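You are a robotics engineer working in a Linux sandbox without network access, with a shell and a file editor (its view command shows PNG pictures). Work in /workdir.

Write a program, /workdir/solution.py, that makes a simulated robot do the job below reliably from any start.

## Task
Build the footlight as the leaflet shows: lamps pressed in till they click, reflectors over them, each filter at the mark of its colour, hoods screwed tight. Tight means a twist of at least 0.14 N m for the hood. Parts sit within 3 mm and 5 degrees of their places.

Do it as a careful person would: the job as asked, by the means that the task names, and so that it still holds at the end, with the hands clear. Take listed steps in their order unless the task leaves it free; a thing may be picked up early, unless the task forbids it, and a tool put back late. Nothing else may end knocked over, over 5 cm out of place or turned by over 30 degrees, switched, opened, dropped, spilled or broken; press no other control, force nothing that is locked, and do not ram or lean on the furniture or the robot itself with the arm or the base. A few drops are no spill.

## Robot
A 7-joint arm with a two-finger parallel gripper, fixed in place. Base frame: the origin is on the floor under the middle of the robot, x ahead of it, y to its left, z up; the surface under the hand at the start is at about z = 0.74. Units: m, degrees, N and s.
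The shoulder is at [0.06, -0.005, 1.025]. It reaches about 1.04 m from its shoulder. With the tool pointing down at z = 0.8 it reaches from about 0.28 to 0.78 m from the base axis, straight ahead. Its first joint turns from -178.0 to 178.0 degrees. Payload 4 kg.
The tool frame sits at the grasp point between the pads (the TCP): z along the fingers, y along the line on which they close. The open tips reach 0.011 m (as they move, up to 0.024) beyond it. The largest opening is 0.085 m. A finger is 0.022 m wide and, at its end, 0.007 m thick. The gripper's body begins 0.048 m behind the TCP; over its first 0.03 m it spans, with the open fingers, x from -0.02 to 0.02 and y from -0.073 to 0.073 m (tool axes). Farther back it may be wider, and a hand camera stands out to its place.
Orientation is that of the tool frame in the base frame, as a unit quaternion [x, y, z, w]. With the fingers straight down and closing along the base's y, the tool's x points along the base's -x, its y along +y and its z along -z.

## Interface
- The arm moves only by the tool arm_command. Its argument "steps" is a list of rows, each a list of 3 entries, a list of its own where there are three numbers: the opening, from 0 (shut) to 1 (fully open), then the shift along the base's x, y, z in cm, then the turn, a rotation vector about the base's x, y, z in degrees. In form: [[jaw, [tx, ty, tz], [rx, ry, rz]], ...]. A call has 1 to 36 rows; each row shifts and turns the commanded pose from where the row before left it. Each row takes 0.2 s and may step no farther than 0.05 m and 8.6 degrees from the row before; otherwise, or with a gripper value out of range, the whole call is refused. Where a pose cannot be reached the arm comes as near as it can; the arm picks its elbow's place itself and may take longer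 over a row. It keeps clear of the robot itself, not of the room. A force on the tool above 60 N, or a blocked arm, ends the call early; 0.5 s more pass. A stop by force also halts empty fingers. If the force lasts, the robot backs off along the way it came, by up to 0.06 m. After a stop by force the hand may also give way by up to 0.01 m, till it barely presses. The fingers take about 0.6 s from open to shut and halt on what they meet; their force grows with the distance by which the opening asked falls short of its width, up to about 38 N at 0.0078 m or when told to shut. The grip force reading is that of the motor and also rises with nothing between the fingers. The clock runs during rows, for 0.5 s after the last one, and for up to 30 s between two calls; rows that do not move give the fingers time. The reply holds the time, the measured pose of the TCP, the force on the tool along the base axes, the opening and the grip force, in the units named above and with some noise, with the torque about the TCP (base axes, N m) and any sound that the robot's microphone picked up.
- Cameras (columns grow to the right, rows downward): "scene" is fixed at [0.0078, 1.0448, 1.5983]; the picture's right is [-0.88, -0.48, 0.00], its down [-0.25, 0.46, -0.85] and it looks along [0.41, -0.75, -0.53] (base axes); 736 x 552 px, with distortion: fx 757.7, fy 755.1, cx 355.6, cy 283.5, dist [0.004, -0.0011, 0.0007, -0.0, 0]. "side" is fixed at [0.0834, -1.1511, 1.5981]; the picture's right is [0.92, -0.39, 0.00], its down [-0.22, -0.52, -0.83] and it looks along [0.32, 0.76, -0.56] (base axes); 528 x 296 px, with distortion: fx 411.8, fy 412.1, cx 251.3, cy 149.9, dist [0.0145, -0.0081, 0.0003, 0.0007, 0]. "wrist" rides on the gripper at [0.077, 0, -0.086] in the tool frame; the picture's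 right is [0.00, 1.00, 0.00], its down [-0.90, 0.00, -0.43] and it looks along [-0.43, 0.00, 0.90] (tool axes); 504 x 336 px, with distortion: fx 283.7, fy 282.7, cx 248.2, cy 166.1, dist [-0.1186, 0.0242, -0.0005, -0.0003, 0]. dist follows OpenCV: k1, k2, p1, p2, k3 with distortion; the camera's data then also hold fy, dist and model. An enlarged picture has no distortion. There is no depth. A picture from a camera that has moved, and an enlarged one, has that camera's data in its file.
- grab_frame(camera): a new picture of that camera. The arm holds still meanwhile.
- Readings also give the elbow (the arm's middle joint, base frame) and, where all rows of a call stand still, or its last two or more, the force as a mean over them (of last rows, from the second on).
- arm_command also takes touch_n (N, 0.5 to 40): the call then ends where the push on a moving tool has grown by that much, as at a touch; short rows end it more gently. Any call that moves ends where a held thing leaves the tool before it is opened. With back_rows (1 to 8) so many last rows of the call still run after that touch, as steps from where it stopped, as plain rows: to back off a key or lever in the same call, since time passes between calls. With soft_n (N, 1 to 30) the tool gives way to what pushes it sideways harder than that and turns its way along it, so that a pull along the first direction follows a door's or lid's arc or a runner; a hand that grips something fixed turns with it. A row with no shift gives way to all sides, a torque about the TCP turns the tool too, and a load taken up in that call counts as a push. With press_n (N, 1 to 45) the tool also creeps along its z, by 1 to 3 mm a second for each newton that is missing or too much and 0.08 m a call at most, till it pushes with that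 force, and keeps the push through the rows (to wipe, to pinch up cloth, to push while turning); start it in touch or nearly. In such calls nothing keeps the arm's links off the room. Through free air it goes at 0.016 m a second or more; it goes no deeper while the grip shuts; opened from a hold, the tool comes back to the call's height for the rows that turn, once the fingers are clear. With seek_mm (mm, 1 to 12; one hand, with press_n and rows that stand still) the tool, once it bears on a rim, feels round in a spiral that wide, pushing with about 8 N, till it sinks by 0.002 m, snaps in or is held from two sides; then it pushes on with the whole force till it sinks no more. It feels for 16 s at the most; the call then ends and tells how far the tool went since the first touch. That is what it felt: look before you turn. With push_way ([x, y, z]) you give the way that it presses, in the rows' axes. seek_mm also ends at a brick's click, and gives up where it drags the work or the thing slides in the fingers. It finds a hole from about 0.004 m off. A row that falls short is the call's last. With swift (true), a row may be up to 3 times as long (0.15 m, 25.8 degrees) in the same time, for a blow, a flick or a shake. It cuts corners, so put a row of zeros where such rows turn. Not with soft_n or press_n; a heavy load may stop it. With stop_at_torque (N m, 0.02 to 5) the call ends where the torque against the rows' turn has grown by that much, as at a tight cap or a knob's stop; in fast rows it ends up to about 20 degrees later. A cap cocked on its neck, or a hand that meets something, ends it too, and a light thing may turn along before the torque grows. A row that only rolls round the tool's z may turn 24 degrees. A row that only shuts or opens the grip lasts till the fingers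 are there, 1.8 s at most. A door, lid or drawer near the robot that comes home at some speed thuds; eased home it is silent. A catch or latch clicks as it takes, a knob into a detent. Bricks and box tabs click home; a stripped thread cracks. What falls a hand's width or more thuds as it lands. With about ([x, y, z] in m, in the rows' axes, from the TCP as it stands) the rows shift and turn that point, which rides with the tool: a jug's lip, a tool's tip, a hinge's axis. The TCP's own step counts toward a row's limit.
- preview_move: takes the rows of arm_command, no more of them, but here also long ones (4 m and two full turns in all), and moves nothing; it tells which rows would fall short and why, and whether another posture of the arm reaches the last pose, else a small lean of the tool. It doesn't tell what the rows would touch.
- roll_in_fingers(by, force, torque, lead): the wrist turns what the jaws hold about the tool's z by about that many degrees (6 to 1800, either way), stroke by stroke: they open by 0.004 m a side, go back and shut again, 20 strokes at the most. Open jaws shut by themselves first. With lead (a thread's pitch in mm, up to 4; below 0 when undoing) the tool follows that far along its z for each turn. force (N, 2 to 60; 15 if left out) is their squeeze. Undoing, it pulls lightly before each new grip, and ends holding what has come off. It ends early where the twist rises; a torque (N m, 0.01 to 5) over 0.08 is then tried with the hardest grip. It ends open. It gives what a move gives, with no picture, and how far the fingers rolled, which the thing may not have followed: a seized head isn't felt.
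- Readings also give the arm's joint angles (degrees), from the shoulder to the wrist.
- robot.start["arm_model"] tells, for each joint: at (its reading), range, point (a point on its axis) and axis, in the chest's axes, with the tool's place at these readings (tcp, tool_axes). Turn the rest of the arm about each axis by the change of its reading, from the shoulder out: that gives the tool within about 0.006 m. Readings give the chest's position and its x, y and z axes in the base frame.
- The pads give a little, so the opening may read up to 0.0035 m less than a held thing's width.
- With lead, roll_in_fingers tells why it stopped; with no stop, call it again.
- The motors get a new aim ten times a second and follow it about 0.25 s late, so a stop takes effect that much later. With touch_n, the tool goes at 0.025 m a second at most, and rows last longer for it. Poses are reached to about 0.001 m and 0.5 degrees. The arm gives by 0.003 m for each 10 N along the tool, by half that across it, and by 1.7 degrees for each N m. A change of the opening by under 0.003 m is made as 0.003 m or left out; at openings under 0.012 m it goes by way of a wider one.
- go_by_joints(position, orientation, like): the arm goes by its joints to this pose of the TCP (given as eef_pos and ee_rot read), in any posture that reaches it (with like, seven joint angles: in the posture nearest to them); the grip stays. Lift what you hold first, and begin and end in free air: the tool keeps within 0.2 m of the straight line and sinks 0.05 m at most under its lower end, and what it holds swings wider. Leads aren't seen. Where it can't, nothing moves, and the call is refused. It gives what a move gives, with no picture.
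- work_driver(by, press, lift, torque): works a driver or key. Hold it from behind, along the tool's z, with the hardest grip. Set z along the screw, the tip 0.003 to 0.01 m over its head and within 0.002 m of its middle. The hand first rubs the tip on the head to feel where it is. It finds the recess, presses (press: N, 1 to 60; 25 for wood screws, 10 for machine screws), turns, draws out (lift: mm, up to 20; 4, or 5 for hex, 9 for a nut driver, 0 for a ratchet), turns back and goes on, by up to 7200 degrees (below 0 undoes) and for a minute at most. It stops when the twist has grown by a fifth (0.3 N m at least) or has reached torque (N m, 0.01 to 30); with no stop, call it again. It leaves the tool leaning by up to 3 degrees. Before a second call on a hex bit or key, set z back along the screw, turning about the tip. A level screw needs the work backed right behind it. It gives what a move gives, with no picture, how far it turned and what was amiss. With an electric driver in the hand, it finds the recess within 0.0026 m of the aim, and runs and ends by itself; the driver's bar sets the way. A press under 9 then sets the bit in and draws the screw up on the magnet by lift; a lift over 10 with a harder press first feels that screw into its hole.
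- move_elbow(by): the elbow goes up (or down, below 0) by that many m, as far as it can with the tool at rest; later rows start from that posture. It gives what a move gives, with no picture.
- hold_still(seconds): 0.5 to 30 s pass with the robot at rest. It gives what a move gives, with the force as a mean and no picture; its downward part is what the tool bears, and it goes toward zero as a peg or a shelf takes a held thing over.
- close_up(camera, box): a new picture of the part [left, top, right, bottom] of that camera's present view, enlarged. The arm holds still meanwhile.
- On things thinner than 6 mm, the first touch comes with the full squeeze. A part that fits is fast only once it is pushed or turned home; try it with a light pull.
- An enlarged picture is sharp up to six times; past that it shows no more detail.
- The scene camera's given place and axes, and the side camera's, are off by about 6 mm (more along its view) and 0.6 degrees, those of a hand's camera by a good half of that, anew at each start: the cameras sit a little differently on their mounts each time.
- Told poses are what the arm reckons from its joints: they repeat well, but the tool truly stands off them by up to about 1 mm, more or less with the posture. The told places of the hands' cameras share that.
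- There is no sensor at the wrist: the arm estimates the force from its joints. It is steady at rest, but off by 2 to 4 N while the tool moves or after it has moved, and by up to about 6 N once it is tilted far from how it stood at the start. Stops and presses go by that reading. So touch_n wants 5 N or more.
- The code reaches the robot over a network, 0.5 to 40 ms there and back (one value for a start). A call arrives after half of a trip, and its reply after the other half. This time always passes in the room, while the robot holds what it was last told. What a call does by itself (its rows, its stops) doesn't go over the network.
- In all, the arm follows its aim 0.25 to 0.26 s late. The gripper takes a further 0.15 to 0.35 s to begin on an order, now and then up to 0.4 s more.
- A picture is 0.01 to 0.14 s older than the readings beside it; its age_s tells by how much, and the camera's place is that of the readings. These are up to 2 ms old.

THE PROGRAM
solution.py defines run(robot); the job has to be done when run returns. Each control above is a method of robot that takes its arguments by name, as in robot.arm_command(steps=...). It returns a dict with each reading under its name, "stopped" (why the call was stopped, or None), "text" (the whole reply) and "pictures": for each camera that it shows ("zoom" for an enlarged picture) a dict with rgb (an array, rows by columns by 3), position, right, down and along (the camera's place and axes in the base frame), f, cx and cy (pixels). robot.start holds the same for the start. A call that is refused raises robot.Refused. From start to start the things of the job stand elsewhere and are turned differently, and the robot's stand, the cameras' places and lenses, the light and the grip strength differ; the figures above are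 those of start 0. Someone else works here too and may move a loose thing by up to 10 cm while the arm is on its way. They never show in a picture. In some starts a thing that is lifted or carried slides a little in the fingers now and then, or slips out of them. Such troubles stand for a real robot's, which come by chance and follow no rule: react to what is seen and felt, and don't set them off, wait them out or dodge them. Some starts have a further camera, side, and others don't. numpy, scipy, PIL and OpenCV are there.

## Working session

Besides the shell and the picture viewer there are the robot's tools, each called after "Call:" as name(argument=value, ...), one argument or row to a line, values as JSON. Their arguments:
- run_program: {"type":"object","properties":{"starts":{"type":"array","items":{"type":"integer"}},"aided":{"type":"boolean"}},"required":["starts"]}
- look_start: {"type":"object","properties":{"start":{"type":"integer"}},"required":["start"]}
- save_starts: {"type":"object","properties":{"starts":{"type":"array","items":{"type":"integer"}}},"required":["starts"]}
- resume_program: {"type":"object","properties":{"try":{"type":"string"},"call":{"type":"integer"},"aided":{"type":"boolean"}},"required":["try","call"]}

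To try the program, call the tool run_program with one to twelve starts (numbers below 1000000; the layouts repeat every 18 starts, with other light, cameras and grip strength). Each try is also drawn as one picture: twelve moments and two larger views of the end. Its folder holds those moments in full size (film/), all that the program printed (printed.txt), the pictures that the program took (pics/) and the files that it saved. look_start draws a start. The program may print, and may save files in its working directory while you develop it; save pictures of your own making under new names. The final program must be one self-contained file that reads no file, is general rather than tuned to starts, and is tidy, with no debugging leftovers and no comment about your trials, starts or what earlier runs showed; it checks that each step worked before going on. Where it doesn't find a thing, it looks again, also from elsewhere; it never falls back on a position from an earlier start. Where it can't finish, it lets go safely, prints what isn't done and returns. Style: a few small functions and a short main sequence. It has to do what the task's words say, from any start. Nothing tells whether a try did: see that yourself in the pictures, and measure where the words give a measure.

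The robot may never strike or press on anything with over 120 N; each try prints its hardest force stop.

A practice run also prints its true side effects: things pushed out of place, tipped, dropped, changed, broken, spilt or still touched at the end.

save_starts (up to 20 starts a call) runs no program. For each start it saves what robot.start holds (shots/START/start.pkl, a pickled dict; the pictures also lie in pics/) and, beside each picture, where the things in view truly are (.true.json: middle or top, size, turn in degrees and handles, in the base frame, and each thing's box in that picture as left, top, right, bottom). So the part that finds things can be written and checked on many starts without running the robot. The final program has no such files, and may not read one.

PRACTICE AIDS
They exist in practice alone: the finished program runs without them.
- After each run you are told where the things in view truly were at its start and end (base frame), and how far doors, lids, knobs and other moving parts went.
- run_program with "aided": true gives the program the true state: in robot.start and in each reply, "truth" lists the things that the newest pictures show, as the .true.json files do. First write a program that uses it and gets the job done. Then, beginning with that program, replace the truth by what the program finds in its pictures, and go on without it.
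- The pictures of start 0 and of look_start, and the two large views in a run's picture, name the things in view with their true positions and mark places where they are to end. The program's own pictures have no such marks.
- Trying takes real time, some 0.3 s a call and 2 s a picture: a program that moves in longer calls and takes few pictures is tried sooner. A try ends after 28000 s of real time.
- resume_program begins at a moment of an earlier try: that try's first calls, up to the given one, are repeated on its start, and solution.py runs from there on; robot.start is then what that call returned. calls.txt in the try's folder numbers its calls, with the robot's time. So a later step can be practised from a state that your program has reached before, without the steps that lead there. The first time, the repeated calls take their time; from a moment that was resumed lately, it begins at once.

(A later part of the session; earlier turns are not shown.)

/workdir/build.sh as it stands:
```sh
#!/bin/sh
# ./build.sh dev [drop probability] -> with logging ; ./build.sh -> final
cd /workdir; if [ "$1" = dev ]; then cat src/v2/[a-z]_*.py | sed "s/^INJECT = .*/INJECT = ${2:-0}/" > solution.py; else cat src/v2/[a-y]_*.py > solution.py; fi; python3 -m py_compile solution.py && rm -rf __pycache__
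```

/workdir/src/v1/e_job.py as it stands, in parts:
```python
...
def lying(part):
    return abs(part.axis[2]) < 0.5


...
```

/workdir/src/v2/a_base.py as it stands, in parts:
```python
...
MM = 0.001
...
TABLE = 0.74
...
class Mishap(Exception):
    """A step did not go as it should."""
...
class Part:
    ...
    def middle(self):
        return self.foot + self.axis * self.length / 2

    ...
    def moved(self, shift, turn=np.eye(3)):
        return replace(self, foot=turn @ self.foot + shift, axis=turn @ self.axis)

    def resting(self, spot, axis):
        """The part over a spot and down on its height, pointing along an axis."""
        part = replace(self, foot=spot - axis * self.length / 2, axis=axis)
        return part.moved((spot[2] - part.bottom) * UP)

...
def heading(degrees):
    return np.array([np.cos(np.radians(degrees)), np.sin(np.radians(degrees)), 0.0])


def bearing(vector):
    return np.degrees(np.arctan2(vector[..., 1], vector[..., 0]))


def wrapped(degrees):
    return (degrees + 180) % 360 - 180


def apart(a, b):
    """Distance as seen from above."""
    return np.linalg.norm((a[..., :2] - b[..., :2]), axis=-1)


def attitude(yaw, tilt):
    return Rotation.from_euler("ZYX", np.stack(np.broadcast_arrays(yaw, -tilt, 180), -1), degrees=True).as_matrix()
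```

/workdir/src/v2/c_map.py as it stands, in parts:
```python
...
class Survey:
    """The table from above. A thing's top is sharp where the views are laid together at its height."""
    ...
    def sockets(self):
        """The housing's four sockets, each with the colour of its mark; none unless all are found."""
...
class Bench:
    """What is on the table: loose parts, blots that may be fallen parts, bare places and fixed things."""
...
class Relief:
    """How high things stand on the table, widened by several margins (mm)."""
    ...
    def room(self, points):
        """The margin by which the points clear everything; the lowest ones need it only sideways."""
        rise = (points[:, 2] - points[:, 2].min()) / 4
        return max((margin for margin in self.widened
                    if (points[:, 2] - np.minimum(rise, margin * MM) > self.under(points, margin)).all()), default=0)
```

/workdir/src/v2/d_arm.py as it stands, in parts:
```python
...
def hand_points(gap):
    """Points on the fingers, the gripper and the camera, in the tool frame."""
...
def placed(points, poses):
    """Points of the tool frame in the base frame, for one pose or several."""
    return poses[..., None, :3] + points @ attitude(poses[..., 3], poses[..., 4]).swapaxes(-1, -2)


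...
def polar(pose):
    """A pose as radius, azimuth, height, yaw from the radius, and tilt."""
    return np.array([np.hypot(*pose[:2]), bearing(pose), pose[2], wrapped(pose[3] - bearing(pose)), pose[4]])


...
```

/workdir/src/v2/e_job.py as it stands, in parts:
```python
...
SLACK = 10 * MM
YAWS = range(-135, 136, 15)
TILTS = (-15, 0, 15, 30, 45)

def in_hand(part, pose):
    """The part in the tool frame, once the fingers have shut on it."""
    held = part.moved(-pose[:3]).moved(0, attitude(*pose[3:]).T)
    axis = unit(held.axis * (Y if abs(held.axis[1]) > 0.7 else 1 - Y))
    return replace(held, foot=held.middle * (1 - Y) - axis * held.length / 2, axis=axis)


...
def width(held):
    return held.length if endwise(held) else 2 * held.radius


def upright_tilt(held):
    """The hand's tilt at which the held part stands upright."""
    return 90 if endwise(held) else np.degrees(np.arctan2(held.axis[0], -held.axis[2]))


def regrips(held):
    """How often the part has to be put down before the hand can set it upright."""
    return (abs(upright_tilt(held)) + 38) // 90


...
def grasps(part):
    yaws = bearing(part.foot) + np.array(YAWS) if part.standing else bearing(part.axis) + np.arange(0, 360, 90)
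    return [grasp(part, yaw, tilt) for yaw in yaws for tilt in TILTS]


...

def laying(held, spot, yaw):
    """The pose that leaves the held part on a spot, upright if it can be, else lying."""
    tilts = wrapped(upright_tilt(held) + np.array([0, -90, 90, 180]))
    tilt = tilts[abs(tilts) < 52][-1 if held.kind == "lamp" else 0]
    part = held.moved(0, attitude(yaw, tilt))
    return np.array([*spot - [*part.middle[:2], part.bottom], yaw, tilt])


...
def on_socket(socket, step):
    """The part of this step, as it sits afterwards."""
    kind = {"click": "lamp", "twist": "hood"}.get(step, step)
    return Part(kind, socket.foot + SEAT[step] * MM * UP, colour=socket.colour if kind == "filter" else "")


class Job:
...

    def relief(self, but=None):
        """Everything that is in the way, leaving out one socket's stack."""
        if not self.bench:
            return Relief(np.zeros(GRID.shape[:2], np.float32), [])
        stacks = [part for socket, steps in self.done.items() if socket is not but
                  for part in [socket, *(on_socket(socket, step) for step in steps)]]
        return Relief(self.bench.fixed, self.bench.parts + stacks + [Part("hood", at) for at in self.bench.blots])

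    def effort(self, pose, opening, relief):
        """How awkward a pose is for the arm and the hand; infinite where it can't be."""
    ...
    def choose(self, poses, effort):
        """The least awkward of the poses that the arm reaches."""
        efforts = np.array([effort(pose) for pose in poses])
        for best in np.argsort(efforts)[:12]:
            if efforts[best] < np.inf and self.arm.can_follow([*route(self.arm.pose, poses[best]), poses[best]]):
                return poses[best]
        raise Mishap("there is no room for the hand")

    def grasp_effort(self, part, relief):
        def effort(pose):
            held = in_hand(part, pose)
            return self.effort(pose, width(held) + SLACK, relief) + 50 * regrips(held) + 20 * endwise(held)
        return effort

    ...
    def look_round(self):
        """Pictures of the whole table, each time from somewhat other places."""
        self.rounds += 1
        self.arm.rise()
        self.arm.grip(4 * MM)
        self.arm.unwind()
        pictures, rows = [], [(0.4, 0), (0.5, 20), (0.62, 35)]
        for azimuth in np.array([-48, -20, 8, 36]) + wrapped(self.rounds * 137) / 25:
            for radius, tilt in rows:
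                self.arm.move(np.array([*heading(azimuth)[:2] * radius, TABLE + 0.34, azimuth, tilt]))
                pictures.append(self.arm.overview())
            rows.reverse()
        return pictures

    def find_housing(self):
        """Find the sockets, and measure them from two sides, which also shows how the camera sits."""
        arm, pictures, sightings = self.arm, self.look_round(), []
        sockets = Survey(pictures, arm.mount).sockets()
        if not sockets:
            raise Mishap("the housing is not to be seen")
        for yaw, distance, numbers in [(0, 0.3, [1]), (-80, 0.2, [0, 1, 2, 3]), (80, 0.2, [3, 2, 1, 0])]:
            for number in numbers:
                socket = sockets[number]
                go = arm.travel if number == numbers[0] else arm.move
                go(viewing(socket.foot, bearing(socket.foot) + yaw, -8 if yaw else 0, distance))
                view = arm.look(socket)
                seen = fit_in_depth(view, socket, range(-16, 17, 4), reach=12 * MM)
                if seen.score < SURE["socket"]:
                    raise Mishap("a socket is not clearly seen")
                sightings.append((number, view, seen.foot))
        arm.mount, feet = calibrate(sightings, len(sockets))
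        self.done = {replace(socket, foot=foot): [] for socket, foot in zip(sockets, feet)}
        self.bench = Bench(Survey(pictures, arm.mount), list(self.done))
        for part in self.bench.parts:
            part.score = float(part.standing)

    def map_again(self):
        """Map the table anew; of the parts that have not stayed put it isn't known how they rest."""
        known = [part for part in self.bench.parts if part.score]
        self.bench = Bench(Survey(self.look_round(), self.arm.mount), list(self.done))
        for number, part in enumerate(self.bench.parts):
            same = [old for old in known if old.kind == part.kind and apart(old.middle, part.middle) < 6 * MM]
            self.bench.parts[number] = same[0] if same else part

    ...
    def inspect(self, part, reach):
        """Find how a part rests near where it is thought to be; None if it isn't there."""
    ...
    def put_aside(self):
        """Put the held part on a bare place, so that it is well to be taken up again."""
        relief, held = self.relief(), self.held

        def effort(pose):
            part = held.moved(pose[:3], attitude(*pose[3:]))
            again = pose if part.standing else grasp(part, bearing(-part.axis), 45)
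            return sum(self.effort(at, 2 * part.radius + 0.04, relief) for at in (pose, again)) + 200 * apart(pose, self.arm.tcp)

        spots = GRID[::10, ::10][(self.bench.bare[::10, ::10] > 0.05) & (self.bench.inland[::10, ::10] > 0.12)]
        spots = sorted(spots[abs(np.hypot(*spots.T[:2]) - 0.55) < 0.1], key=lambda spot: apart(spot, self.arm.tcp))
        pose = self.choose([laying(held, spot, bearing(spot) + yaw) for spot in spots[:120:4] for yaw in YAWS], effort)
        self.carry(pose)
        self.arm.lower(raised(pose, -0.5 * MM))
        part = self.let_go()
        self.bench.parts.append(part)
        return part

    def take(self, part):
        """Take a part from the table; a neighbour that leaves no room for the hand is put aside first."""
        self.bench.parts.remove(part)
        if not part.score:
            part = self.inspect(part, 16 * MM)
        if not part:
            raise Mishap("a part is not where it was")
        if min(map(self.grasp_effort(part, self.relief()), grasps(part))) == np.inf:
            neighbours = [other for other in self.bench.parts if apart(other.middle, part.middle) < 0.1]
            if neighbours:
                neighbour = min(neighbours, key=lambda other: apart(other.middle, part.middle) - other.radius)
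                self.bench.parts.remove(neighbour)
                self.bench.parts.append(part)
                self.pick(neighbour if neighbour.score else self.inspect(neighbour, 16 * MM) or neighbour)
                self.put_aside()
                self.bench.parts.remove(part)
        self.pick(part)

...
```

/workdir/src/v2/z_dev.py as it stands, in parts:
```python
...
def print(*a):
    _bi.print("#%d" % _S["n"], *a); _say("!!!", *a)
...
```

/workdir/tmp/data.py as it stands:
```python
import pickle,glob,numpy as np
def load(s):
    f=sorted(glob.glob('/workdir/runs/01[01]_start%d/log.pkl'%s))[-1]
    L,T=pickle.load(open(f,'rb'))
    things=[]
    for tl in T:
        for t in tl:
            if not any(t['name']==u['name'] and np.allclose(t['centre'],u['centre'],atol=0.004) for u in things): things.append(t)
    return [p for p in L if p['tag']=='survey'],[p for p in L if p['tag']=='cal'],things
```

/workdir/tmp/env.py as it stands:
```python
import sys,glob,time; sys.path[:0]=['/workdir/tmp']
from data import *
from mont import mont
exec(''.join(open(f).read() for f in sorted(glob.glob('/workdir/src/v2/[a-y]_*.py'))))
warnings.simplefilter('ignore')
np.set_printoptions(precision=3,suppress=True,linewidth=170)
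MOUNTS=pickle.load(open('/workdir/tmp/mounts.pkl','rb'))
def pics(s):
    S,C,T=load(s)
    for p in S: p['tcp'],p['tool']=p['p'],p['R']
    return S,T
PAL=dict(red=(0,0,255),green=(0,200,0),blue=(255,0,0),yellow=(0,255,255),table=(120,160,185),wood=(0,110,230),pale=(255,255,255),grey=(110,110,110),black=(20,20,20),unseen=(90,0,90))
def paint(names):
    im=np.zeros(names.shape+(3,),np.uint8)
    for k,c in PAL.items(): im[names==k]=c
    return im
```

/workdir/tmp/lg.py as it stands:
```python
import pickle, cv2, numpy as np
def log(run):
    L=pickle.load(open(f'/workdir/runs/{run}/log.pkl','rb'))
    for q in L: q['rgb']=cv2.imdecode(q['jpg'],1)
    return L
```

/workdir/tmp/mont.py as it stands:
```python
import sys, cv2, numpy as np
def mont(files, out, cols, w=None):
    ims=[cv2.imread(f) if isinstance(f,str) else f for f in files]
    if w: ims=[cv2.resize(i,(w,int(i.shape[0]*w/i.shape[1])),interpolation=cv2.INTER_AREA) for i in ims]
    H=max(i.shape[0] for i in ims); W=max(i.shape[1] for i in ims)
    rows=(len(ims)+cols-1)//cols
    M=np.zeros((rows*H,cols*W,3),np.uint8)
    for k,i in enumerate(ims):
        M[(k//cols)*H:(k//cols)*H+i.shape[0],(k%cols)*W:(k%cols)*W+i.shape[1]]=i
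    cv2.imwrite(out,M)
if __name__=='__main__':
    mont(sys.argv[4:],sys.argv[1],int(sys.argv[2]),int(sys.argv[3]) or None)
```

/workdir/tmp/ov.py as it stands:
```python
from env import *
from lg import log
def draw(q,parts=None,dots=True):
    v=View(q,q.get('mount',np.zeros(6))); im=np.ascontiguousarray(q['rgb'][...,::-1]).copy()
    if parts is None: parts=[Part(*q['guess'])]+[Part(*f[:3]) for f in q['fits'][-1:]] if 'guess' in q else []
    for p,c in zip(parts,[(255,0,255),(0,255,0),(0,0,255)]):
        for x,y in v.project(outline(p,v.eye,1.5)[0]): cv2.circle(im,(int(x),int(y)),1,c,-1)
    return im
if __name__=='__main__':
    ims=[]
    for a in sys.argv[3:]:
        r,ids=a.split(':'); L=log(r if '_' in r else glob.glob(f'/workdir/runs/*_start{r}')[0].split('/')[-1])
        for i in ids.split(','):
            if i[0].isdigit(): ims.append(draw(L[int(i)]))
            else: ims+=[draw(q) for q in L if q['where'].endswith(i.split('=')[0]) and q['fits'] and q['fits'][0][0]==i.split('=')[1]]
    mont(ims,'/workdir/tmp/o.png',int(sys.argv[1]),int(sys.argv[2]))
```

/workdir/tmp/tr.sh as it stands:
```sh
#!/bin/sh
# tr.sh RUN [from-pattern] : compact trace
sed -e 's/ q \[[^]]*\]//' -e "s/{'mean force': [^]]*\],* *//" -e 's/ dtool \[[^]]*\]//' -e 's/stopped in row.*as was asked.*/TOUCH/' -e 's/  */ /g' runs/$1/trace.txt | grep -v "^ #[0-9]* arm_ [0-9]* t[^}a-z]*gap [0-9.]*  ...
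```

```bash
cd /workdir && python3 - <<'EOF'
p='src/v2/e_job.py'; s=open(p).read()
def rep(a,b):
    global s
    assert s.count(a)==1,(s.count(a),a)
    s=s.replace(a,b)
rep("TILTS = (-15, 0, 15, 30, 45)","TILTS = (-15, 0, 15, 30, 45, 60)")
rep("(abs(upright_tilt(held)) + 38) // 90","(abs(upright_tilt(held) - 5) + 33) // 90")
rep('''def laying(held, spot, yaw):
    """The pose that leaves the held part on a spot, upright if it can be, else lying."""
    tilts = wrapped(upright_tilt(held) + np.array([0, -90, 90, 180]))
    tilt = tilts[abs(tilts) < 52][-1 if held.kind == "lamp" else 0]
    part = held.moved(0, attitude(yaw, tilt))
    return np.array([*spot - [*part.middle[:2], part.bottom], yaw, tilt])
''','''def layings(held, spot, yaw):
    """The poses that leave the held part standing or lying on a spot."""
    for tilt in wrapped(upright_tilt(held) + np.arange(0, 360, 90)):
        if -52 < tilt < 70:
            part = held.moved(0, attitude(yaw, tilt))
            yield np.array([*spot - [*part.middle[:2], part.bottom], yaw, tilt])
''')
rep('''        stacks = [part for socket, steps in self.done.items() if socket is not but
                  for part in [socket, *(on_socket(socket, step) for step in steps)]]
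        return Relief(self.bench.fixed, self.bench.parts + stacks + [Part("hood", at) for at in self.bench.blots])
''','''        return Relief(self.bench.fixed, self.bench.parts + self.stacks(but) + [Part("hood", at) for at in self.bench.blots])
''')
rep('''    def relief(self, but=None):''','''    def stacks(self, but=None):
        return [part for socket, steps in self.done.items() if socket is not but
                for part in [socket, *(on_socket(socket, step) for step in steps)]]

    def relief(self, but=None):''')
rep("[(0.4, 0), (0.5, 20), (0.62, 35)]","[(0.4, 0), (0.53, 21), (0.66, 42)]")
rep("wrapped(self.rounds * 137) / 25","wrapped((self.rounds - 1) * 137) / 25")
rep("Bench(Survey(pictures, arm.mount), list(self.done))","Bench(Survey(pictures, arm.mount), list(self.done), [])")
rep("Bench(Survey(self.look_round(), self.arm.mount), list(self.done))","Bench(Survey(self.look_round(), self.arm.mount), list(self.done), self.stacks())")
rep('''            return sum(self.effort(at, 2 * part.radius + 0.04, relief) for at in (pose, again)) + 200 * apart(pose, self.arm.tcp)
''','''            amiss = abs(part.axis[2] - (part.kind != "lamp")) + 2 * apart(pose, self.arm.tcp)
            return 100 * amiss + sum(self.effort(at, min(2 * part.radius + 0.04, 0.085), relief) for at in (pose, again))
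''')
rep("pose = self.choose([laying(held, spot, bearing(spot) + yaw) for spot in spots[:120:4] for yaw in YAWS], effort)",
    "poses = [pose for spot in spots[:120:4] for yaw in YAWS for pose in layings(held, spot, bearing(spot) + yaw)]\n        pose = self.choose(poses, effort)")
rep('''            part = self.inspect(part, 16 * MM)
        if not part:
            raise Mishap("a part is not where it was")
''','''            part = self.inspect(part, 16 * MM)
        if not part:
            raise Mishap("a part is not where it was")
        self.bench.blots = [at for at in self.bench.blots if apart(at, part.middle) > 0.04]
''')
open(p,'w').write(s)
EOF
./build.sh dev 0
```

```text
(no output)
```

Call:
run_program(
  starts=[40,39,42,38],
)

```text
start 40: the program ran to its end; ended at 982 s after 529 calls; force stops 0; side effects: none; picture: runs/019_start40/film.png
truly, at the start (base frame, m): footlight housing middle [0.439, -0.279, 0.768], turned -2.0 degrees; reflector middle [0.6, 0.084, 0.76], turned 41.0 degrees; red filter middle [0.69, -0.26, 0.75], turned 134.0 degrees; reflector middle [0.589, -0.023, 0.76], turned -109.0 degrees; green filter middle [0.706, -0.501, 0.75], turned 173.0 degrees; reflector middle [0.735, 0.103, 0.76], turned -104.0 degrees; blue filter middle [0.699, -0.144, 0.75], turned -122.0 degrees; reflector middle [0.744, 0.002, 0.76], turned 14.0 degrees; yellow filter middle [0.669, -0.343, 0.75], turned -119.0 degrees; lamp middle [0.333, 0.026, 0.748], turned 33.0 degrees; hood middle [0.434, -0.399, 0.77], turned -173.0 degrees; lamp middle [0.438, -0.01, 0.748], turned -169.0 degrees; hood middle [0.478, -0.626, 0.77], turned 117.0 degrees; lamp middle [0.511, -0.004, 0.763], turned -91.0 degrees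; hood middle [0.552, -0.517, 0.77], turned 64.0 degrees; lamp middle [0.437, -0.088, 0.748], turned 155.0 degrees
truly, at the end (base frame, m): footlight housing middle [0.439, -0.279, 0.768], turned -2.0 degrees; reflector middle [0.481, -0.281, 0.807], turned 3.0 degrees; red filter middle [0.311, -0.275, 0.831], turned -157.0 degrees; reflector middle [0.568, -0.283, 0.807], turned -134.0 degrees; green filter middle [0.395, -0.278, 0.831], turned -127.0 degrees; reflector middle [0.396, -0.278, 0.807], turned -118.0 degrees; blue filter middle [0.482, -0.281, 0.831], turned -140.0 degrees; reflector middle [0.31, -0.275, 0.807], turned -118.0 degrees; yellow filter middle [0.568, -0.284, 0.831], turned -118.0 degrees; hood middle [0.568, -0.283, 0.81], turned -157.0 degrees; hood middle [0.396, -0.278, 0.81], turned 165.0 degrees; hood middle [0.482, -0.281, 0.81], turned 77.0 degrees; hood middle [0.31, -0.275, 0.81], turned -97.0 degrees; lamp rack middle [0.512, 0.019, 0.748], turned -92.0 degrees
#197 Mishap: there is no room for the hand
real 1122 s, cpu 46 s

start 39: the program ran to its end; ended at 961 s after 498 calls; force stops 0; side effects: none; picture: runs/019_start39/film.png
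truly, at the start (base frame, m): footlight housing middle [0.51, -0.12, 0.768], turned -87.0 degrees; reflector middle [0.673, 0.253, 0.76], turned -88.0 degrees; red filter middle [0.69, -0.079, 0.75], turned -160.0 degrees; reflector middle [0.631, 0.145, 0.76], turned 57.0 degrees; green filter middle [0.681, -0.259, 0.75], turned -156.0 degrees; reflector middle [0.778, 0.259, 0.76], turned 176.0 degrees; blue filter middle [0.654, -0.004, 0.75], turned 122.0 degrees; reflector middle [0.707, 0.115, 0.76], turned 73.0 degrees; yellow filter middle [0.641, -0.169, 0.75], turned 110.0 degrees; lamp middle [0.601, 0.234, 0.748], turned 137.0 degrees; hood middle [0.472, -0.382, 0.77], turned 136.0 degrees; lamp middle [0.531, 0.275, 0.763], turned -90.0 degrees; hood middle [0.53, -0.496, 0.77], turned 52.0 degrees; lamp middle [0.443, 0.216, 0.748], turned -129.0 degrees; hood middle [0.618, -0.403, 0.77], turned -65.0 degrees; lamp middle [0.433, 0.11, 0.748], turned -67.0 degrees
truly, at the end (base frame, m): footlight housing middle [0.51, -0.12, 0.768], turned -87.0 degrees; reflector middle [0.508, -0.077, 0.807], turned -117.0 degrees; red filter middle [0.503, 0.009, 0.831], turned -136.0 degrees; reflector middle [0.518, -0.249, 0.807], turned 19.0 degrees; green filter middle [0.508, -0.077, 0.831], turned -144.0 degrees; reflector middle [0.503, 0.009, 0.807], turned 99.0 degrees; blue filter middle [0.512, -0.163, 0.831], turned 103.0 degrees; reflector middle [0.512, -0.163, 0.807], turned 30.0 degrees; yellow filter middle [0.518, -0.249, 0.831], turned 98.0 degrees; hood middle [0.518, -0.249, 0.81], turned 151.0 degrees; hood middle [0.513, -0.163, 0.81], turned 62.0 degrees; hood middle [0.508, -0.077, 0.81], turned -70.0 degrees; hood middle [0.503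, 0.009, 0.81], turned 157.0 degrees; lamp rack middle [0.531, 0.253, 0.748], turned -90.0 degrees; footlight leaflet middle [0.866, -0.096, 0.873], turned -90.0 degrees
real 1067 s, cpu 38 s

start 42: the program ran to its end; ended at 1053 s after 574 calls; force stops 0; side effects: none; picture: runs/019_start42/film.png
truly, at the start (base frame, m): footlight housing middle [0.558, -0.202, 0.768], turned -96.0 degrees; reflector middle [0.707, 0.214, 0.76], turned -95.0 degrees; red filter middle [0.681, -0.179, 0.75], turned -91.0 degrees; reflector middle [0.648, 0.074, 0.76], turned -122.0 degrees; green filter middle [0.75, -0.351, 0.75], turned -146.0 degrees; reflector middle [0.79, 0.09, 0.76], turned 14.0 degrees; blue filter middle [0.73, -0.11, 0.75], turned 31.0 degrees; reflector middle [0.708, -0.003, 0.76], turned -21.0 degrees; yellow filter middle [0.716, -0.274, 0.75], turned -67.0 degrees; lamp middle [0.614, 0.226, 0.748], turned -29.0 degrees; hood middle [0.417, -0.387, 0.77], turned 138.0 degrees; lamp middle [0.465, 0.161, 0.748], turned -119.0 degrees; hood middle [0.569, -0.469, 0.77], turned -170.0 degrees; lamp middle [0.447, 0.006, 0.748], turned 119.0 degrees; hood middle [0.693, -0.483, 0.77], turned 67.0 degrees; lamp middle [0.516, 0.039, 0.748], turned 121.0 degrees
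truly, at the end (base frame, m): footlight housing middle [0.558, -0.202, 0.768], turned -96.0 degrees; reflector middle [0.561, -0.159, 0.807], turned -128.0 degrees; red filter middle [0.572, -0.073, 0.831], turned -85.0 degrees; reflector middle [0.545, -0.33, 0.807], turned -160.0 degrees; green filter middle [0.562, -0.159, 0.831], turned -138.0 degrees; reflector middle [0.572, -0.073, 0.807], turned 1.0 degrees; blue filter middle [0.554, -0.245, 0.831], turned 15.0 degrees; reflector middle [0.554, -0.245, 0.807], turned -45.0 degrees; yellow filter middle [0.545, -0.33, 0.831], turned -77.0 degrees; hood middle [0.544, -0.33, 0.81], turned 150.0 degrees; hood middle [0.553, -0.244, 0.81], turned -169.0 degrees; hood middle [0.562, -0.159, 0.81], turned 56.0 degrees; hood middle [0.571, -0.073, 0.81], turned 36.0 degrees; lamp rack middle [0.573, 0.127, 0.748], turned -90.0 degrees; footlight leaflet middle [0.907, -0.176, 0.873], turned -90.0 degrees
#237 Mishap: the lamp can't be turned upright
real 1145 s, cpu 49 s

start 38: the program ran to its end; ended at 525 s after 416 calls; force stops 0; side effects: none; picture: runs/019_start38/film.png
truly, at the start (base frame, m): footlight housing middle [0.495, -0.167, 0.768], turned -59.0 degrees; reflector middle [0.565, 0.284, 0.76], turned 56.0 degrees; red filter middle [0.73, -0.124, 0.75], turned -148.0 degrees; reflector middle [0.671, 0.11, 0.76], turned -89.0 degrees; green filter middle [0.691, -0.288, 0.75], turned -85.0 degrees; reflector middle [0.707, 0.243, 0.76], turned -1.0 degrees; blue filter middle [0.743, 0.04, 0.75], turned 15.0 degrees; reflector middle [0.878, 0.102, 0.76], turned -23.0 degrees; yellow filter middle [0.73, -0.212, 0.75], turned -56.0 degrees; lamp middle [0.393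, 0.095, 0.748], turned -9.0 degrees; hood middle [0.497, -0.406, 0.77], turned 76.0 degrees; lamp middle [0.528, 0.082, 0.748], turned -120.0 degrees; hood middle [0.491, -0.499, 0.77], turned 91.0 degrees; lamp middle [0.593, 0.111, 0.763], turned -92.0 degrees; hood middle [0.677, -0.408, 0.77], turned 28.0 degrees; lamp middle [0.592, 0.066, 0.763], turned -92.0 degrees
truly, at the end (base frame, m): footlight housing middle [0.495, -0.167, 0.768], turned -59.0 degrees; reflector middle [0.565, 0.284, 0.76], turned 56.0 degrees; red filter middle [0.73, -0.124, 0.75], turned -148.0 degrees; reflector middle [0.671, 0.11, 0.76], turned -89.0 degrees; green filter middle [0.691, -0.288, 0.75], turned -85.0 degrees; reflector middle [0.707, 0.243, 0.76], turned -1.0 degrees; blue filter middle [0.743, 0.04, 0.75], turned 15.0 degrees; reflector middle [0.878, 0.102, 0.76], turned -23.0 degrees; yellow filter middle [0.73, -0.212, 0.75], turned -56.0 degrees; lamp middle [0.562, -0.278, 0.804], turned 25.0 degrees; hood middle [0.497, -0.406, 0.77], turned 76.0 degrees; lamp middle [0.518, -0.204, 0.804], turned 144.0 degrees; hood middle [0.491, -0.499, 0.77], turned 91.0 degrees; lamp middle [0.53, -0.002, 0.755], turned -103.0 degrees; hood middle [0.677, -0.408, 0.77], turned 28.0 degrees; lamp middle [0.473, -0.13, 0.804], turned -159.0 degrees
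#128 Mishap: the lamp is not where it was
#256 Mishap: the lamp does not go in
#290 Mishap: no lamp is to be seen
#327 Mishap: there is no room for the hand
#354 Mishap: there is no room for the hand
#380 Mishap: there is no room for the hand
#415 Mishap: there is no room for the hand
#415 Not finished: too many mishaps
real 444 s, cpu 69 s
```

```bash
cd /workdir; tmp/tr.sh 019_start38 190 | awk '/does not go in/{f=1} {a[NR]=$0} END{for(i=1;i<=NR;i++) if(a[i]~/does not go in/){k=i}; for(i=k-32;i<k+45;i++) print a[i]}'
```

```text
== pick lamp [592. 66. 763.]
 chose psi 45 tilt 0 stretch 0.54 0s
 fit[54] confirm lamp 0.64 [591.3 66.3 763. ] d [-0.7 0.3 0. ] ax [ 0 0 100] 0s
 #215 arm_ 6 {'touch_n': 6} t272 [591.1 66.6 783.2] F [ 0.1 -0.5 -0.2] gap 26.0 
 fit[55] confirm lamp 0.60 [591.7 66.6 763. ] d [0.4 0.2 0. ] ax [ 0 0 100] 0s
== put_on lamp [ 473.4 -130.3 805.2] socket green [ 473.4 -130.3 791.5]
 chose psi 0 tilt -0 stretch 0.44 0s
== carry
 ways 118 0s [4 4 4 4 2 2 6 6 8 8 8]
 fit[56] check_held lamp 0.52 [ 473.1 -130.7 831.8] d [-0.1 -0.2 -0.1] ax [ 0 0 99] 0s
 #223 arm_ 3 {'touch_n': 6} t279 [ 472.9 -129.9 825.7] F [-1.5 -0.2 0.3] gap 16.1 TOUCH
 fit[57] misfit lamp 0.63 [ 474.1 -130.5 805.5] d [ 0.8 -0.2 0.3] ax [-7 0 99] 0s
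== press_home socket green [ 473.4 -130.3 791.5] click
 chose psi 0 tilt 0 stretch 0.44 0s
 #230 arm_ 4 {'touch_n': 6} t285 [ 474.3 -130.7 844.5] F [-1.4 0.3 0.7] gap 0.0 TOUCH
 #231 arm_ 8 {'press_n': 15} t287 [ 473.6 -130.2 843.1] F [-1.2 1. 14.8] gap 0.0 'heard': 'snap'}
== fetch lamp [429. -56.5 805.2]
== pick lamp [594. 112. 763.]
 chose psi 0 tilt 0 stretch 0.55 0s
 fit[58] confirm lamp 0.61 [592.8 111.4 763. ] d [-1.2 -0.6 0. ] ax [ 0 0 100] 0s
 #241 arm_ 6 {'touch_n': 6} t298 [592.2 111.9 783.9] F [-1.2 -0.4 -0.7] gap 26.0 
 fit[59] confirm lamp 0.59 [592.8 111.7 763. ] d [-0. 0.3 0. ] ax [ 0 0 100] 0s
== put_on lamp [429. -56.5 805.2] socket red [429. -56.5 791.5]
 chose psi 0 tilt 0 stretch 0.39 0s
== carry
 ways 110 0s [4 4 4 3 2 2 3 6 6 8 8 8]
 fit[60] check_held lamp 0.30 [428.5 -59.4 837. ] d [-0.3 -2.1 5. ] ax [ 0 0 99] 0s
 #249 arm_ 3 {'touch_n': 6} t304 [429. -54.8 831.7] F [-0.8 -2. 0.3] gap 16.1 TOUCH
 #250 arm_ 6 {'press_n': 9, 'seek_mm': 5} t312 [429. -56.8 826.7] F [-0.5 0. -0.9] gap 16.1 stopped in row 6: it sank and bears again, or is held from two sides; the commanded pose is now th
 fit[61] check_held lamp 0.30 [429.1 -55.1 829.8] d [ 0.6 4.4 -1.7] ax [ 0 0 99] 0s
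 #254 arm_ 3 {'touch_n': 6} t315 [428.7 -58.9 833.1] F [-1.6 0. 0.2] gap 16.1 TOUCH
 #255 arm_ 6 {'press_n': 9, 'seek_mm': 5} t321 [428.2 -56. 826.3] F [-1. -0.6 1.1] gap 16.1 stopped in row 6: it sank and bears again, or is held from two sides; the commanded pose is now th
!!! Mishap: the lamp does not go in
== recover
== put_aside
 chose psi 0 tilt 0 stretch 0.47 0s
== carry
 ways 70 0s [8 8 8 6 6 2]
 #261 arm_ 5 {'touch_n': 6} t327 [529.9 -1.9 776.3] F [-1.9 0. -0.4] gap 16.1 TOUCH
== map_again
== look_round
 #265 go_b 0 t332 [ 419.6 -1.2 1079.9] F [-1.6 0.8 -2. ] gap 3.5 
 parts h[ 688 -617] h[ 680 -407] h[ 494 -497] h[ 500 -405] yf[ 732 -211] bf[744 40] rf[ 732 -123] gf[ 694 -287] r[566 286] r[672 112] r[708 244] r[880 104] blots [ 992 -417]
== fetch lamp [429. -56.5 805.2]
!!! Mishap: no lamp is to be seen
== recover
== map_again
== look_round
 #292 go_b 0 t363 [ 353.3 226.8 1080.3] F [-2.3 -0.9 -0.5] gap 3.5 
 parts h[ 680 -407] h[ 688 -617] h[ 494 -497] h[ 500 -405] rf[ 732 -123] yf[ 732 -211] bf[744 40] gf[ 694 -287] r[566 286] r[672 112] r[708 244] r[880 104] blots [1014 -491] [962 66] [ 970 -
== search
== inspect lamp [962. 66. 755.]
 chose psi 0 tilt 40 stretch 0.60 0s
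 fit[86] inspect lamp 0.02 [954.3 49.6 748. ] d [ -7.7 -16.4 0. ] ax [ 81 -58 0] 1s
 chose psi -50 tilt 45 stretch 0.71 0s
!!! Mishap: there is no room for the hand
== recover
== map_again
== look_round
 #330 go_b 0 t412 [ 414.3 68.4 1080. ] F [-0.4 -0.2 -1.5] gap 3.5 
 parts h[ 688 -617] h[ 680 -407] h[ 494 -497] h[ 500 -405] yf[ 732 -211] bf[744 40] rf[ 732 -123] gf[ 694 -287] r[566 286] r[672 112] r[708 244] r[880 104] blots [992 26] [ 954 -457] [1010 -
== search
== inspect lamp [992. 26. 755.]
!!! Mishap: there is no room for the hand
== recover
== map_again
== look_round
 #356 go_b 0 t442 [ 366.8 204.8 1079.9] F [-2.8 0. -0.7] gap 3.5 
 parts h[ 680 -407] h[ 688 -617] h[ 494 -497] h[ 500 -405] yf[ 732 -211] bf[744 40] rf[ 732 -123] gf[ 694 -287] r[566 286] r[672 112] r[708 244] r[880 104] blots [1000 -391]
== search
== inspect lamp [1000. -392. 755.]
!!! Mishap: there is no room for the hand
== recover
== map_again
== look_round
 #382 go_b 0 t477 [ 345.9 239.2 1079.7] F [-2.3 0.5 -0.4] gap 3.5 
 parts h[ 680 -407] h[ 688 -617] h[ 494 -497] h[ 500 -405] yf[ 732 -211] bf[744 40] rf[ 732 -123] gf[ 694 -287] r[566 286] r[708 244] r[672 112] r[880 104] blots [1014 -499] [960 60]
```

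```bash
cd /workdir/tmp; python3 ov.py 4 450 019_start38:56,59,60,61; cd ..; grep -h "check_held lamp" runs/019_*/trace.txt | cut -c1-120;  tmp/tr.sh 019_start42 170 | awk '{a[NR]=$0} END{for(i=1;i<=NR;i++) if(a[i]~/turned upright/){k=i}; for(i=k-58;i<k+2;i++) if(a[i]!~/carry|ways/) print a[i]}'
```

```text
    fit[27] check_held lamp 0.63 [ 562.5 -277.3  832.8] d [ 0.3 -0.3 -0.5] ax [ 0  0 99] 0s
    fit[52] check_held lamp 0.55 [ 516.8 -204.2  833.6] d [-0.5 -0.1  0.3] ax [ 0  0 99] 0s
    fit[56] check_held lamp 0.52 [ 473.1 -130.7  831.8] d [-0.1 -0.2 -0.1] ax [ 0  0 99] 0s
    fit[60] check_held lamp 0.30 [428.5 -59.4 837. ] d [-0.3 -2.1  5. ] ax [ 0  0 99] 0s
    fit[61] check_held lamp 0.30 [429.1 -55.1 829.8] d [ 0.6  4.4 -1.7] ax [ 0  0 99] 0s
    fit[27] check_held lamp 0.64 [ 518.9 -249.1  832.5] d [ 0.1 -0.1 -0.2] ax [ 0  0 99] 0s
    fit[35] check_held lamp 0.55 [ 512.9 -163.9  833.3] d [-0.1  0.2  0.1] ax [ 0  0 99] 0s
    fit[39] check_held lamp 0.53 [507.4 -77.7 831.8] d [-0.  -0.  -0.9] ax [ 0  0 99] 0s
    fit[44] check_held lamp 0.49 [502.3   8.5 834.1] d [-0.3 -0.5  0.3] ax [ 0  0 99] 0s
    fit[27] check_held lamp 0.62 [ 567.8 -282.7  834.4] d [-0.1  0.1  0.3] ax [ 0  0 99] 0s
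    fit[35] check_held lamp 0.59 [ 481.2 -280.1  833.4] d [-0.5  0.   0.1] ax [ 0  0 99] 0s
    fit[43] check_held lamp 0.55 [ 395.9 -278.7  834.1] d [ 0.2  0.3 -0.5] ax [ 0  0 99] 0s
    fit[59] check_held lamp 0.37 [ 309.1 -275.6  830.1] d [-0.3 -0.3 -1. ] ax [ 0  0 99] 0s
    fit[24] check_held lamp 0.58 [ 544.7 -329.7  832.9] d [ 0.2 -0.1 -0.2] ax [ 0  0 99] 0s
    fit[29] check_held lamp 0.54 [ 554.6 -244.9  833.6] d [ 0.4 -0.1 -0.1] ax [ 0  0 99] 0s
    fit[34] check_held lamp 0.62 [ 562.  -159.4  833.4] d [ 0.  -0.   0.1] ax [ 0  0 99] 0s
    fit[66] check_held lamp 0.64 [572.5 -73.7 833.1] d [-0.2  0.1  0.2] ax [ 0  0 99] 0s
 #161 arm_ 5 {'touch_n': 6} t214 [506.1 260. 765.8] F [-1.4 -0.4 2.2] gap 15.7 
== inspect lamp [509.6 259. 747.9]
 chose psi 0 tilt 0 stretch 0.56 0s
 fit[39] inspect lamp 0.54 [509.6 259.9 748. ] d [0. 1. 0.] ax [-95 29 0] 1s
== pick lamp [509.6 259.9 748. ]
 #167 preview {'would fall short': 'row 8 (row 8: joint 7 at its end (1 is at the shoulder); short by 0.15 m and 2.0 degrees; another posture of the arm reaches the last 
 #168 preview {'would fall short': 'row 6, 7, 8 (row 6: joint 7 at its end (1 is at the shoulder); short by 0.001 m and 8.0 degrees; another posture of the arm reaches th
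 chose psi -45 tilt 0 stretch 0.52 0s
 fit[40] confirm lamp 0.70 [510.2 259.4 748. ] d [ 0.6 -0.5 0. ] ax [-95 30 0] 0s
 #175 arm_ 6 {'touch_n': 6} t228 [506. 260.5 765.7] F [-1.6 1.5 2.6] gap 25.7 
 fit[41] confirm lamp 0.73 [510.2 259.3 748. ] d [-0. -0.2 0. ] ax [-95 30 0] 0s
== put_aside
 chose psi -45 tilt 0 stretch 0.52 0s
 #181 arm_ 5 {'touch_n': 6} t232 [506.1 261.4 765.6] F [-1.1 1.3 1.3] gap 15.7 
== inspect lamp [510.2 260. 747.9]
 chose psi 0 tilt 0 stretch 0.56 0s
 fit[42] inspect lamp 0.54 [509.7 260.3 748. ] d [-0.5 0.3 0. ] ax [-95 30 0] 1s
== pick lamp [509.7 260.3 748. ]
 #187 preview {'would fall short': 'row 6, 7, 8 (row 6: joint 7 at its end (1 is at the shoulder); short by 0.001 m and 3.0 degrees; another posture of the arm reaches th
 #188 preview {'would fall short': 'row 6, 7, 8 (row 6: joint 7 at its end (1 is at the shoulder); short by 0.002 m and 9.0 degrees; another posture of the arm reaches th
 chose psi -45 tilt 0 stretch 0.52 0s
 fit[43] confirm lamp 0.72 [510.2 259.6 748. ] d [ 0.5 -0.7 0. ] ax [-94 31 0] 0s
 #195 arm_ 6 {'touch_n': 6} t246 [506.7 260.9 765.2] F [-2.5 0.3 1.9] gap 25.7 
 fit[44] confirm lamp 0.73 [510.3 259.8 748. ] d [0.1 0.1 0. ] ax [-94 31 0] 0s
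== put_aside
 chose psi -45 tilt -0 stretch 0.52 0s
 #201 arm_ 5 {'touch_n': 6} t250 [506.1 261.3 765.1] F [-2.3 -0.2 3.4] gap 15.7 
== inspect lamp [509.8 260.1 747.9]
 chose psi 0 tilt 0 stretch 0.56 0s
 fit[45] inspect lamp 0.54 [509.5 260.3 748. ] d [-0.3 0.2 0. ] ax [-95 29 0] 1s
== pick lamp [509.5 260.3 748. ]
 #207 preview {'would fall short': 'row 8 (row 8: joint 7 at its end (1 is at the shoulder); short by 0.148 m and 3.0 degrees; another posture of the arm reaches the last
 #208 preview {'would fall short': 'row 6, 7, 8 (row 6: joint 7 at its end (1 is at the shoulder); short by 0.001 m and 8.0 degrees; another posture of the arm reaches th
 chose psi -45 tilt 0 stretch 0.52 0s
 fit[46] confirm lamp 0.74 [509.7 259.8 748. ] d [ 0.2 -0.5 0. ] ax [-95 30 0] 0s
 #214 arm_ 6 {'touch_n': 6} t263 [506. 261. 765.3] F [-1.7 0.3 1.4] gap 25.7 
 fit[47] confirm lamp 0.75 [509.8 259.9 748. ] d [0.2 0.1 0. ] ax [-95 30 0] 0s
== put_aside
 chose psi -45 tilt 0 stretch 0.52 0s
 #220 arm_ 5 {'touch_n': 6} t268 [506.1 261.2 765.6] F [-0.7 0.9 4.3] gap 15.7 
== inspect lamp [510.1 259.9 748. ]
 chose psi 0 tilt 0 stretch 0.56 0s
 fit[48] inspect lamp 0.54 [509.5 260.1 748. ] d [-0.6 0.2 0. ] ax [-95 30 0] 1s
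== pick lamp [509.5 260.1 748. ]
 #226 preview {'would fall short': 'row 8 (row 8: joint 7 at its end (1 is at the shoulder); short by 0.148 m and 3.0 degrees; another posture of the arm reaches the last
 #227 preview {'would fall short': 'row 6, 7, 8 (row 6: joint 7 at its end (1 is at the shoulder); short by 0.001 m and 8.0 degrees; another posture of the arm reaches th
 chose psi -45 tilt 0 stretch 0.52 0s
 fit[49] confirm lamp 0.68 [510. 259.6 748. ] d [ 0.5 -0.5 0. ] ax [-95 30 0] 0s
 #234 arm_ 6 {'touch_n': 6} t281 [505.5 261.2 765.4] F [-1.3 0.6 0.6] gap 25.7 
 fit[50] confirm lamp 0.75 [510. 259.6 748. ] d [-0. -0. 0.] ax [-95 30 0] 0s
!!! Mishap: the lamp can't be turned upright
== recover
```

View /workdir/tmp/o.png

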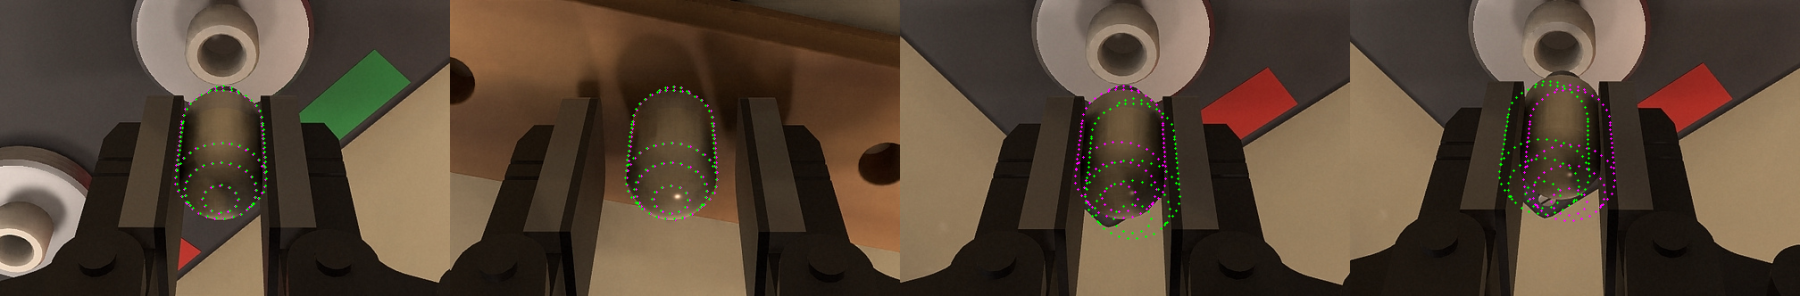

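```bash
cd /workdir; grep -h " parts \|!!!" runs/019_start42/trace.txt | cut -c1-330; tmp/tr.sh 019_start42 150 | grep -A12 "fetch lamp \[ *57" | head -16;  echo; grep -h " parts \|!!!" runs/019_start40/trace.txt | cut -c1-330; tmp/tr.sh 019_start40 330 | grep -B14 -A8 "no room"
```

```text
    parts h[ 696 -481] h[ 572 -467] h[ 418 -385] h[ 618 -659] bf[ 730 -107] yf[ 718 -271] rf[ 684 -177] gf[ 752 -349] r[710  -1] r[708 216] r[648  76] r[792  92] l?[614 228] l?[516  42] l?[446  10] l?[464 162] blots [1014 -473] [1014 -417]
!!! Mishap: the lamp can't be turned upright
    parts h[ 418 -385] h[ 618 -659] h[ 696 -481] h[ 572 -467] bf[ 730 -107] yf[ 718 -271] rf[ 684 -177] gf[ 752 -349] r[710  -1] r[648  76] r[708 216] r[792  92] l?[508 264] blots [1012 -427] [1014 -501] [1016    8] [1012  148]
== fetch lamp [571.8 -73.6 805.2]
== inspect lamp [614. 228. 748.]
 chose psi 0 tilt 0 stretch 0.63 0s
 fit[36] inspect lamp 0.56 [613.9 226. 748. ] d [-0.1 -2. 0. ] ax [-49 -86 0] 1s
== pick lamp [613.9 226. 748. ]
 chose psi 40 tilt 0 stretch 0.60 0s
 fit[37] confirm lamp 0.68 [613.9 226.4 748. ] d [-0.1 0.4 0. ] ax [-49 -87 0] 0s
 #154 arm_ 6 {'touch_n': 6} t207 [611.6 222.2 765.6] F [ 1.4 -0.2 3. ] gap 25.9 
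 fit[38] confirm lamp 0.74 [614. 226.5 748. ] d [0.1 0.1 0. ] ax [-48 -87 0] 0s
== put_aside
 chose psi -45 tilt 0 stretch 0.52 0s
== carry
 ways 50 0s [3 3 2 2 2 2 2 2 2 2 2 2 2 2]
--
== fetch lamp [571.8 -73.6 805.2]
== inspect lamp [508. 264. 748.]

    parts h[ 552 -515] h[ 756 -671] h[ 434 -397] h[ 478 -625] bf[ 700 -143] yf[ 670 -343] rf[ 690 -259] gf[ 706 -501] r[736 104] r[590 -21] r[744   2] r[600  84] l[512  -3] l?[438  -9] l?[436 -87] l?[334  28] blots [842 -43] [950 -89]
!!! Mishap: there is no room for the hand
    parts h[ 434 -397] h[ 552 -515] h[ 478 -625] h[ 756 -671] bf[ 700 -143] yf[ 670 -343] rf[ 690 -259] gf[ 706 -501] r[736 104] r[590 -21] r[600  84] r[744   2] l[512  -3] blots [ 946 -111] [866 -41] [ 330 -201]
 fit[44] misfit lamp 0.58 [ 396.3 -278.6 805.6] d [ 0.6 -0.5 0.4] ax [-2 1 99] 0s
== press_home socket green [ 395.7 -278. 791.5] click
 #186 preview {'would fall short': 'row 1, 2 (row 1: joint 6 at its end (1 is at the shoulder); short by 0.008 m and 0.0 degrees; another posture of the arm reaches the last pose)'}
 #187 preview {'would fall short': 'row 1, 2 (row 1: joint 6 at its end (1 is at the shoulder); short by 0.008 m and 0.0 degrees; another posture of the arm reaches the last pose)'}
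 #188 preview {'would fall short': 'row 1, 2 (row 1: joint 6 at its end (1 is at the shoulder); short by 0.008 m and 0.0 degrees; another posture of the arm reaches the last pose)'}
 #189 preview {'would fall short': 'row 1, 2 (row 1: joint 6 at its end (1 is at the shoulder); short by 0.008 m and 0.0 degrees; another posture of the arm reaches the last pose)'}
 #190 preview {'would fall short': 'row 1, 2 (row 1: joint 6 at its end (1 is at the shoulder); short by 0.008 m and 0.0 degrees; another posture of the arm reaches the last pose)'}
 #191 preview {'would fall short': 'row 1, 2 (row 1: joint 6 at its end (1 is at the shoulder); short by 0.008 m and 0.0 degrees; another posture of the arm reaches the last pose)'}
 #192 preview {'would fall short': 'row 1, 2 (row 1: joint 6 at its end (1 is at the shoulder); short by 0.008 m and 0.0 degrees; another posture of the arm reaches the last pose)'}
 #193 preview {'would fall short': 'row 1, 2 (row 1: joint 6 at its end (1 is at the shoulder); short by 0.008 m and 0.0 degrees; another posture of the arm reaches the last pose)'}
 #194 preview {'would fall short': 'row 1, 2 (row 1: joint 6 at its end (1 is at the shoulder); short by 0.008 m and 0.0 degrees; another posture of the arm reaches the last pose)'}
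 #195 preview {'would fall short': 'row 1, 2 (row 1: joint 6 at its end (1 is at the shoulder); short by 0.008 m and 0.0 degrees; another posture of the arm reaches the last pose)'}
 #196 preview {'would fall short': 'row 1, 2 (row 1: joint 6 at its end (1 is at the shoulder); short by 0.008 m and 0.0 degrees; another posture of the arm reaches the last pose)'}
 #197 preview {'would fall short': 'row 1, 2 (row 1: joint 6 at its end (1 is at the shoulder); short by 0.008 m and 0.0 degrees; another posture of the arm reaches the last pose)'}
!!! Mishap: there is no room for the hand
== recover
== map_again
== look_round
 #198 arm_ 2 t233 [ 411.2 -289.1 912.8] F [1.4 0. 0. ] gap 25.5 {'out of reach, approached as far as the arm can': 'row 2 (row 2: joint 6 at its end (1 is at the shoulder); short by 0.008 m and 0.0 degrees)'}
 #199 arm_ 1 t233 [ 411.1 -288.9 913.8] F [ 1.8 -0.4 -0.1] gap 25.5 {'out of reach, approached as far as the arm can': 'row 1 (row 1: joint 6 at its end (1 is at the shoulder); short by 0.005 m and 1.0 degrees)'}
 #200 arm_ 1 t234 [ 411. -288.9 916.2] F [ 2.3 0. -0.4] gap 25.5 {'out of reach, approached as far as the arm can': 'row 1 (row 1: joint 6 at its end (1 is at the shoulder); short by 0.004 m and 1.0 degrees)'}
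 #202 go_b 0 t238 [ 344.2 -241.4 1080.2] F [ 0.2 -1.3 -0.9] gap 3.4 
 parts h[ 434 -397] h[ 552 -515] h[ 478 -625] h[ 756 -671] bf[ 700 -143] yf[ 670 -343] rf[ 690 -259] gf[ 706 -501] r[736 104] r[590 -21] r[600 84] r[744 2] l[512 -3] blots [ 946 -111] [866 -41] [ 330 -201]
```

```bash
cd /workdir/tmp; cat > jb.py <<'EOF'
from env import *
from lg import log
class FakeArm(Arm):
    def __init__(s,pose=np.array([.45,0,.95,0,0])):
        s.shoulder=np.array([0.06,-0.005,1.025]); s.opening=0.03; s.mount=np.zeros(6); s.set(pose)
    def set(s,pose): s.reading=dict(eef_pos=pose[:3],ee_rot=Rotation.from_matrix(attitude(*pose[3:])).as_quat(),finger_gap=0.02)
    def can_follow(s,p): return True
def job_of(run,k=0):
    L=log(run); P=[q for q in L if q['where'].endswith('look_round')]
    mount=[q['mount'] for q in L if 'mount' in q][-1]
    j=Job.__new__(Job); j.arm=FakeArm(); j.arm.mount=mount
    socks=Survey(P[:12],mount).sockets(); j.done={s:[] for s in socks}
    j.bench=Bench(Survey(P[12*k:12*k+12],mount),socks,[]); j.held=None
    return j,L
EOF
cat > s6.py <<'EOF'
from jb import *
j,L=job_of('019_start42')
j.bench.parts=[p for p in j.bench.parts if p.kind!='lamp']
part=Part('lamp',X).resting(np.array([.51,.26,TABLE]),heading(163)); R=j.relief()
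for pose in grasps(part):
    h=in_hand(part,pose); pts=placed(hand_points(round(width(h)+SLACK,3)),pose)
    print(polar(pose)[3:],regrips(h),R.room(pts),'%.0f'%j.grasp_effort(part,R)(pose), '%.3f'%pts[:,2].min())
im=np.clip((j.bench.fixed-TABLE)*2000+60,0,255).astype(np.uint8); im[j.bench.fixed==0]=0
cv2.imwrite('o.png',im[::-1,::-1])
EOF
python3 s6.py
```

```text
[135.47 -15.  ] 1.0 14 21 0.742
[135.708   0.   ] 1.0 14 15 0.742
[135.943  15.   ] 1.0 14 21 0.742
[136.161  30.   ] 1.0 14 27 0.742
[136.346  45.   ] 1.0 14 40 0.742
[136.488  60.   ] 1.0 0 inf 0.742
[-133.793  -15.   ] 1 14 41 0.742
[-134.013    0.   ] 1 14 35 0.742
[-134.231   15.   ] 1 14 41 0.742
[-134.433   30.   ] 1 14 47 0.742
[-134.605   45.   ] 1 14 64 0.742
[-134.736   60.   ] 1 14 inf 0.742
[-44.057 -15.   ] 1.0 14 16 0.742
[-44.292   0.   ] 1.0 14 10 0.742
[-44.53  15.  ] 1.0 14 16 0.742
[-44.753  30.   ] 1.0 14 22 0.742
[-44.945  45.   ] 0.0 14 -22 0.742
[-45.094  60.   ] 0.0 14 -16 0.742
[ 45.769 -15.   ] 1 14 36 0.742
[45.987  0.   ] 1 14 30 0.742
[46.207 15.   ] 1 14 36 0.742
[46.413 30.   ] 1 14 42 0.742
[46.591 45.   ] 1 14 48 0.742
[46.729 60.   ] 1 4 87 0.742
```

```bash
cd /workdir; sed -n '/#148 /,/#176 /p' runs/019_start42/trace.txt | grep "#" | sed -e 's/F \[[^]]*\]//' -e "s/{'mean.*//" | cut -c1-290; python3 - <<'EOF'
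import pickle,glob
d=pickle.load(open(glob.glob('/workdir/shots/*/start.pkl')[0],'rb'))
print(d['arm_model']['range'])
EOF
cat runs/019_*/trace.txt | grep -c "preview"; cat runs/019_*/trace.txt | grep "preview" | grep -o "joint [0-9] at its end\|too far[a-z ]*\|out of reach" | sort | uniq -c
```

```text
[[-175.0, 175.0], [-126.0, 126.0], [-175.0, 175.0], [2.0, 145.0], [-175.0, 175.0], [-117.0, 117.0], [-175.0, 175.0]]
20
     12 joint 6 at its end
      8 joint 7 at its end
```

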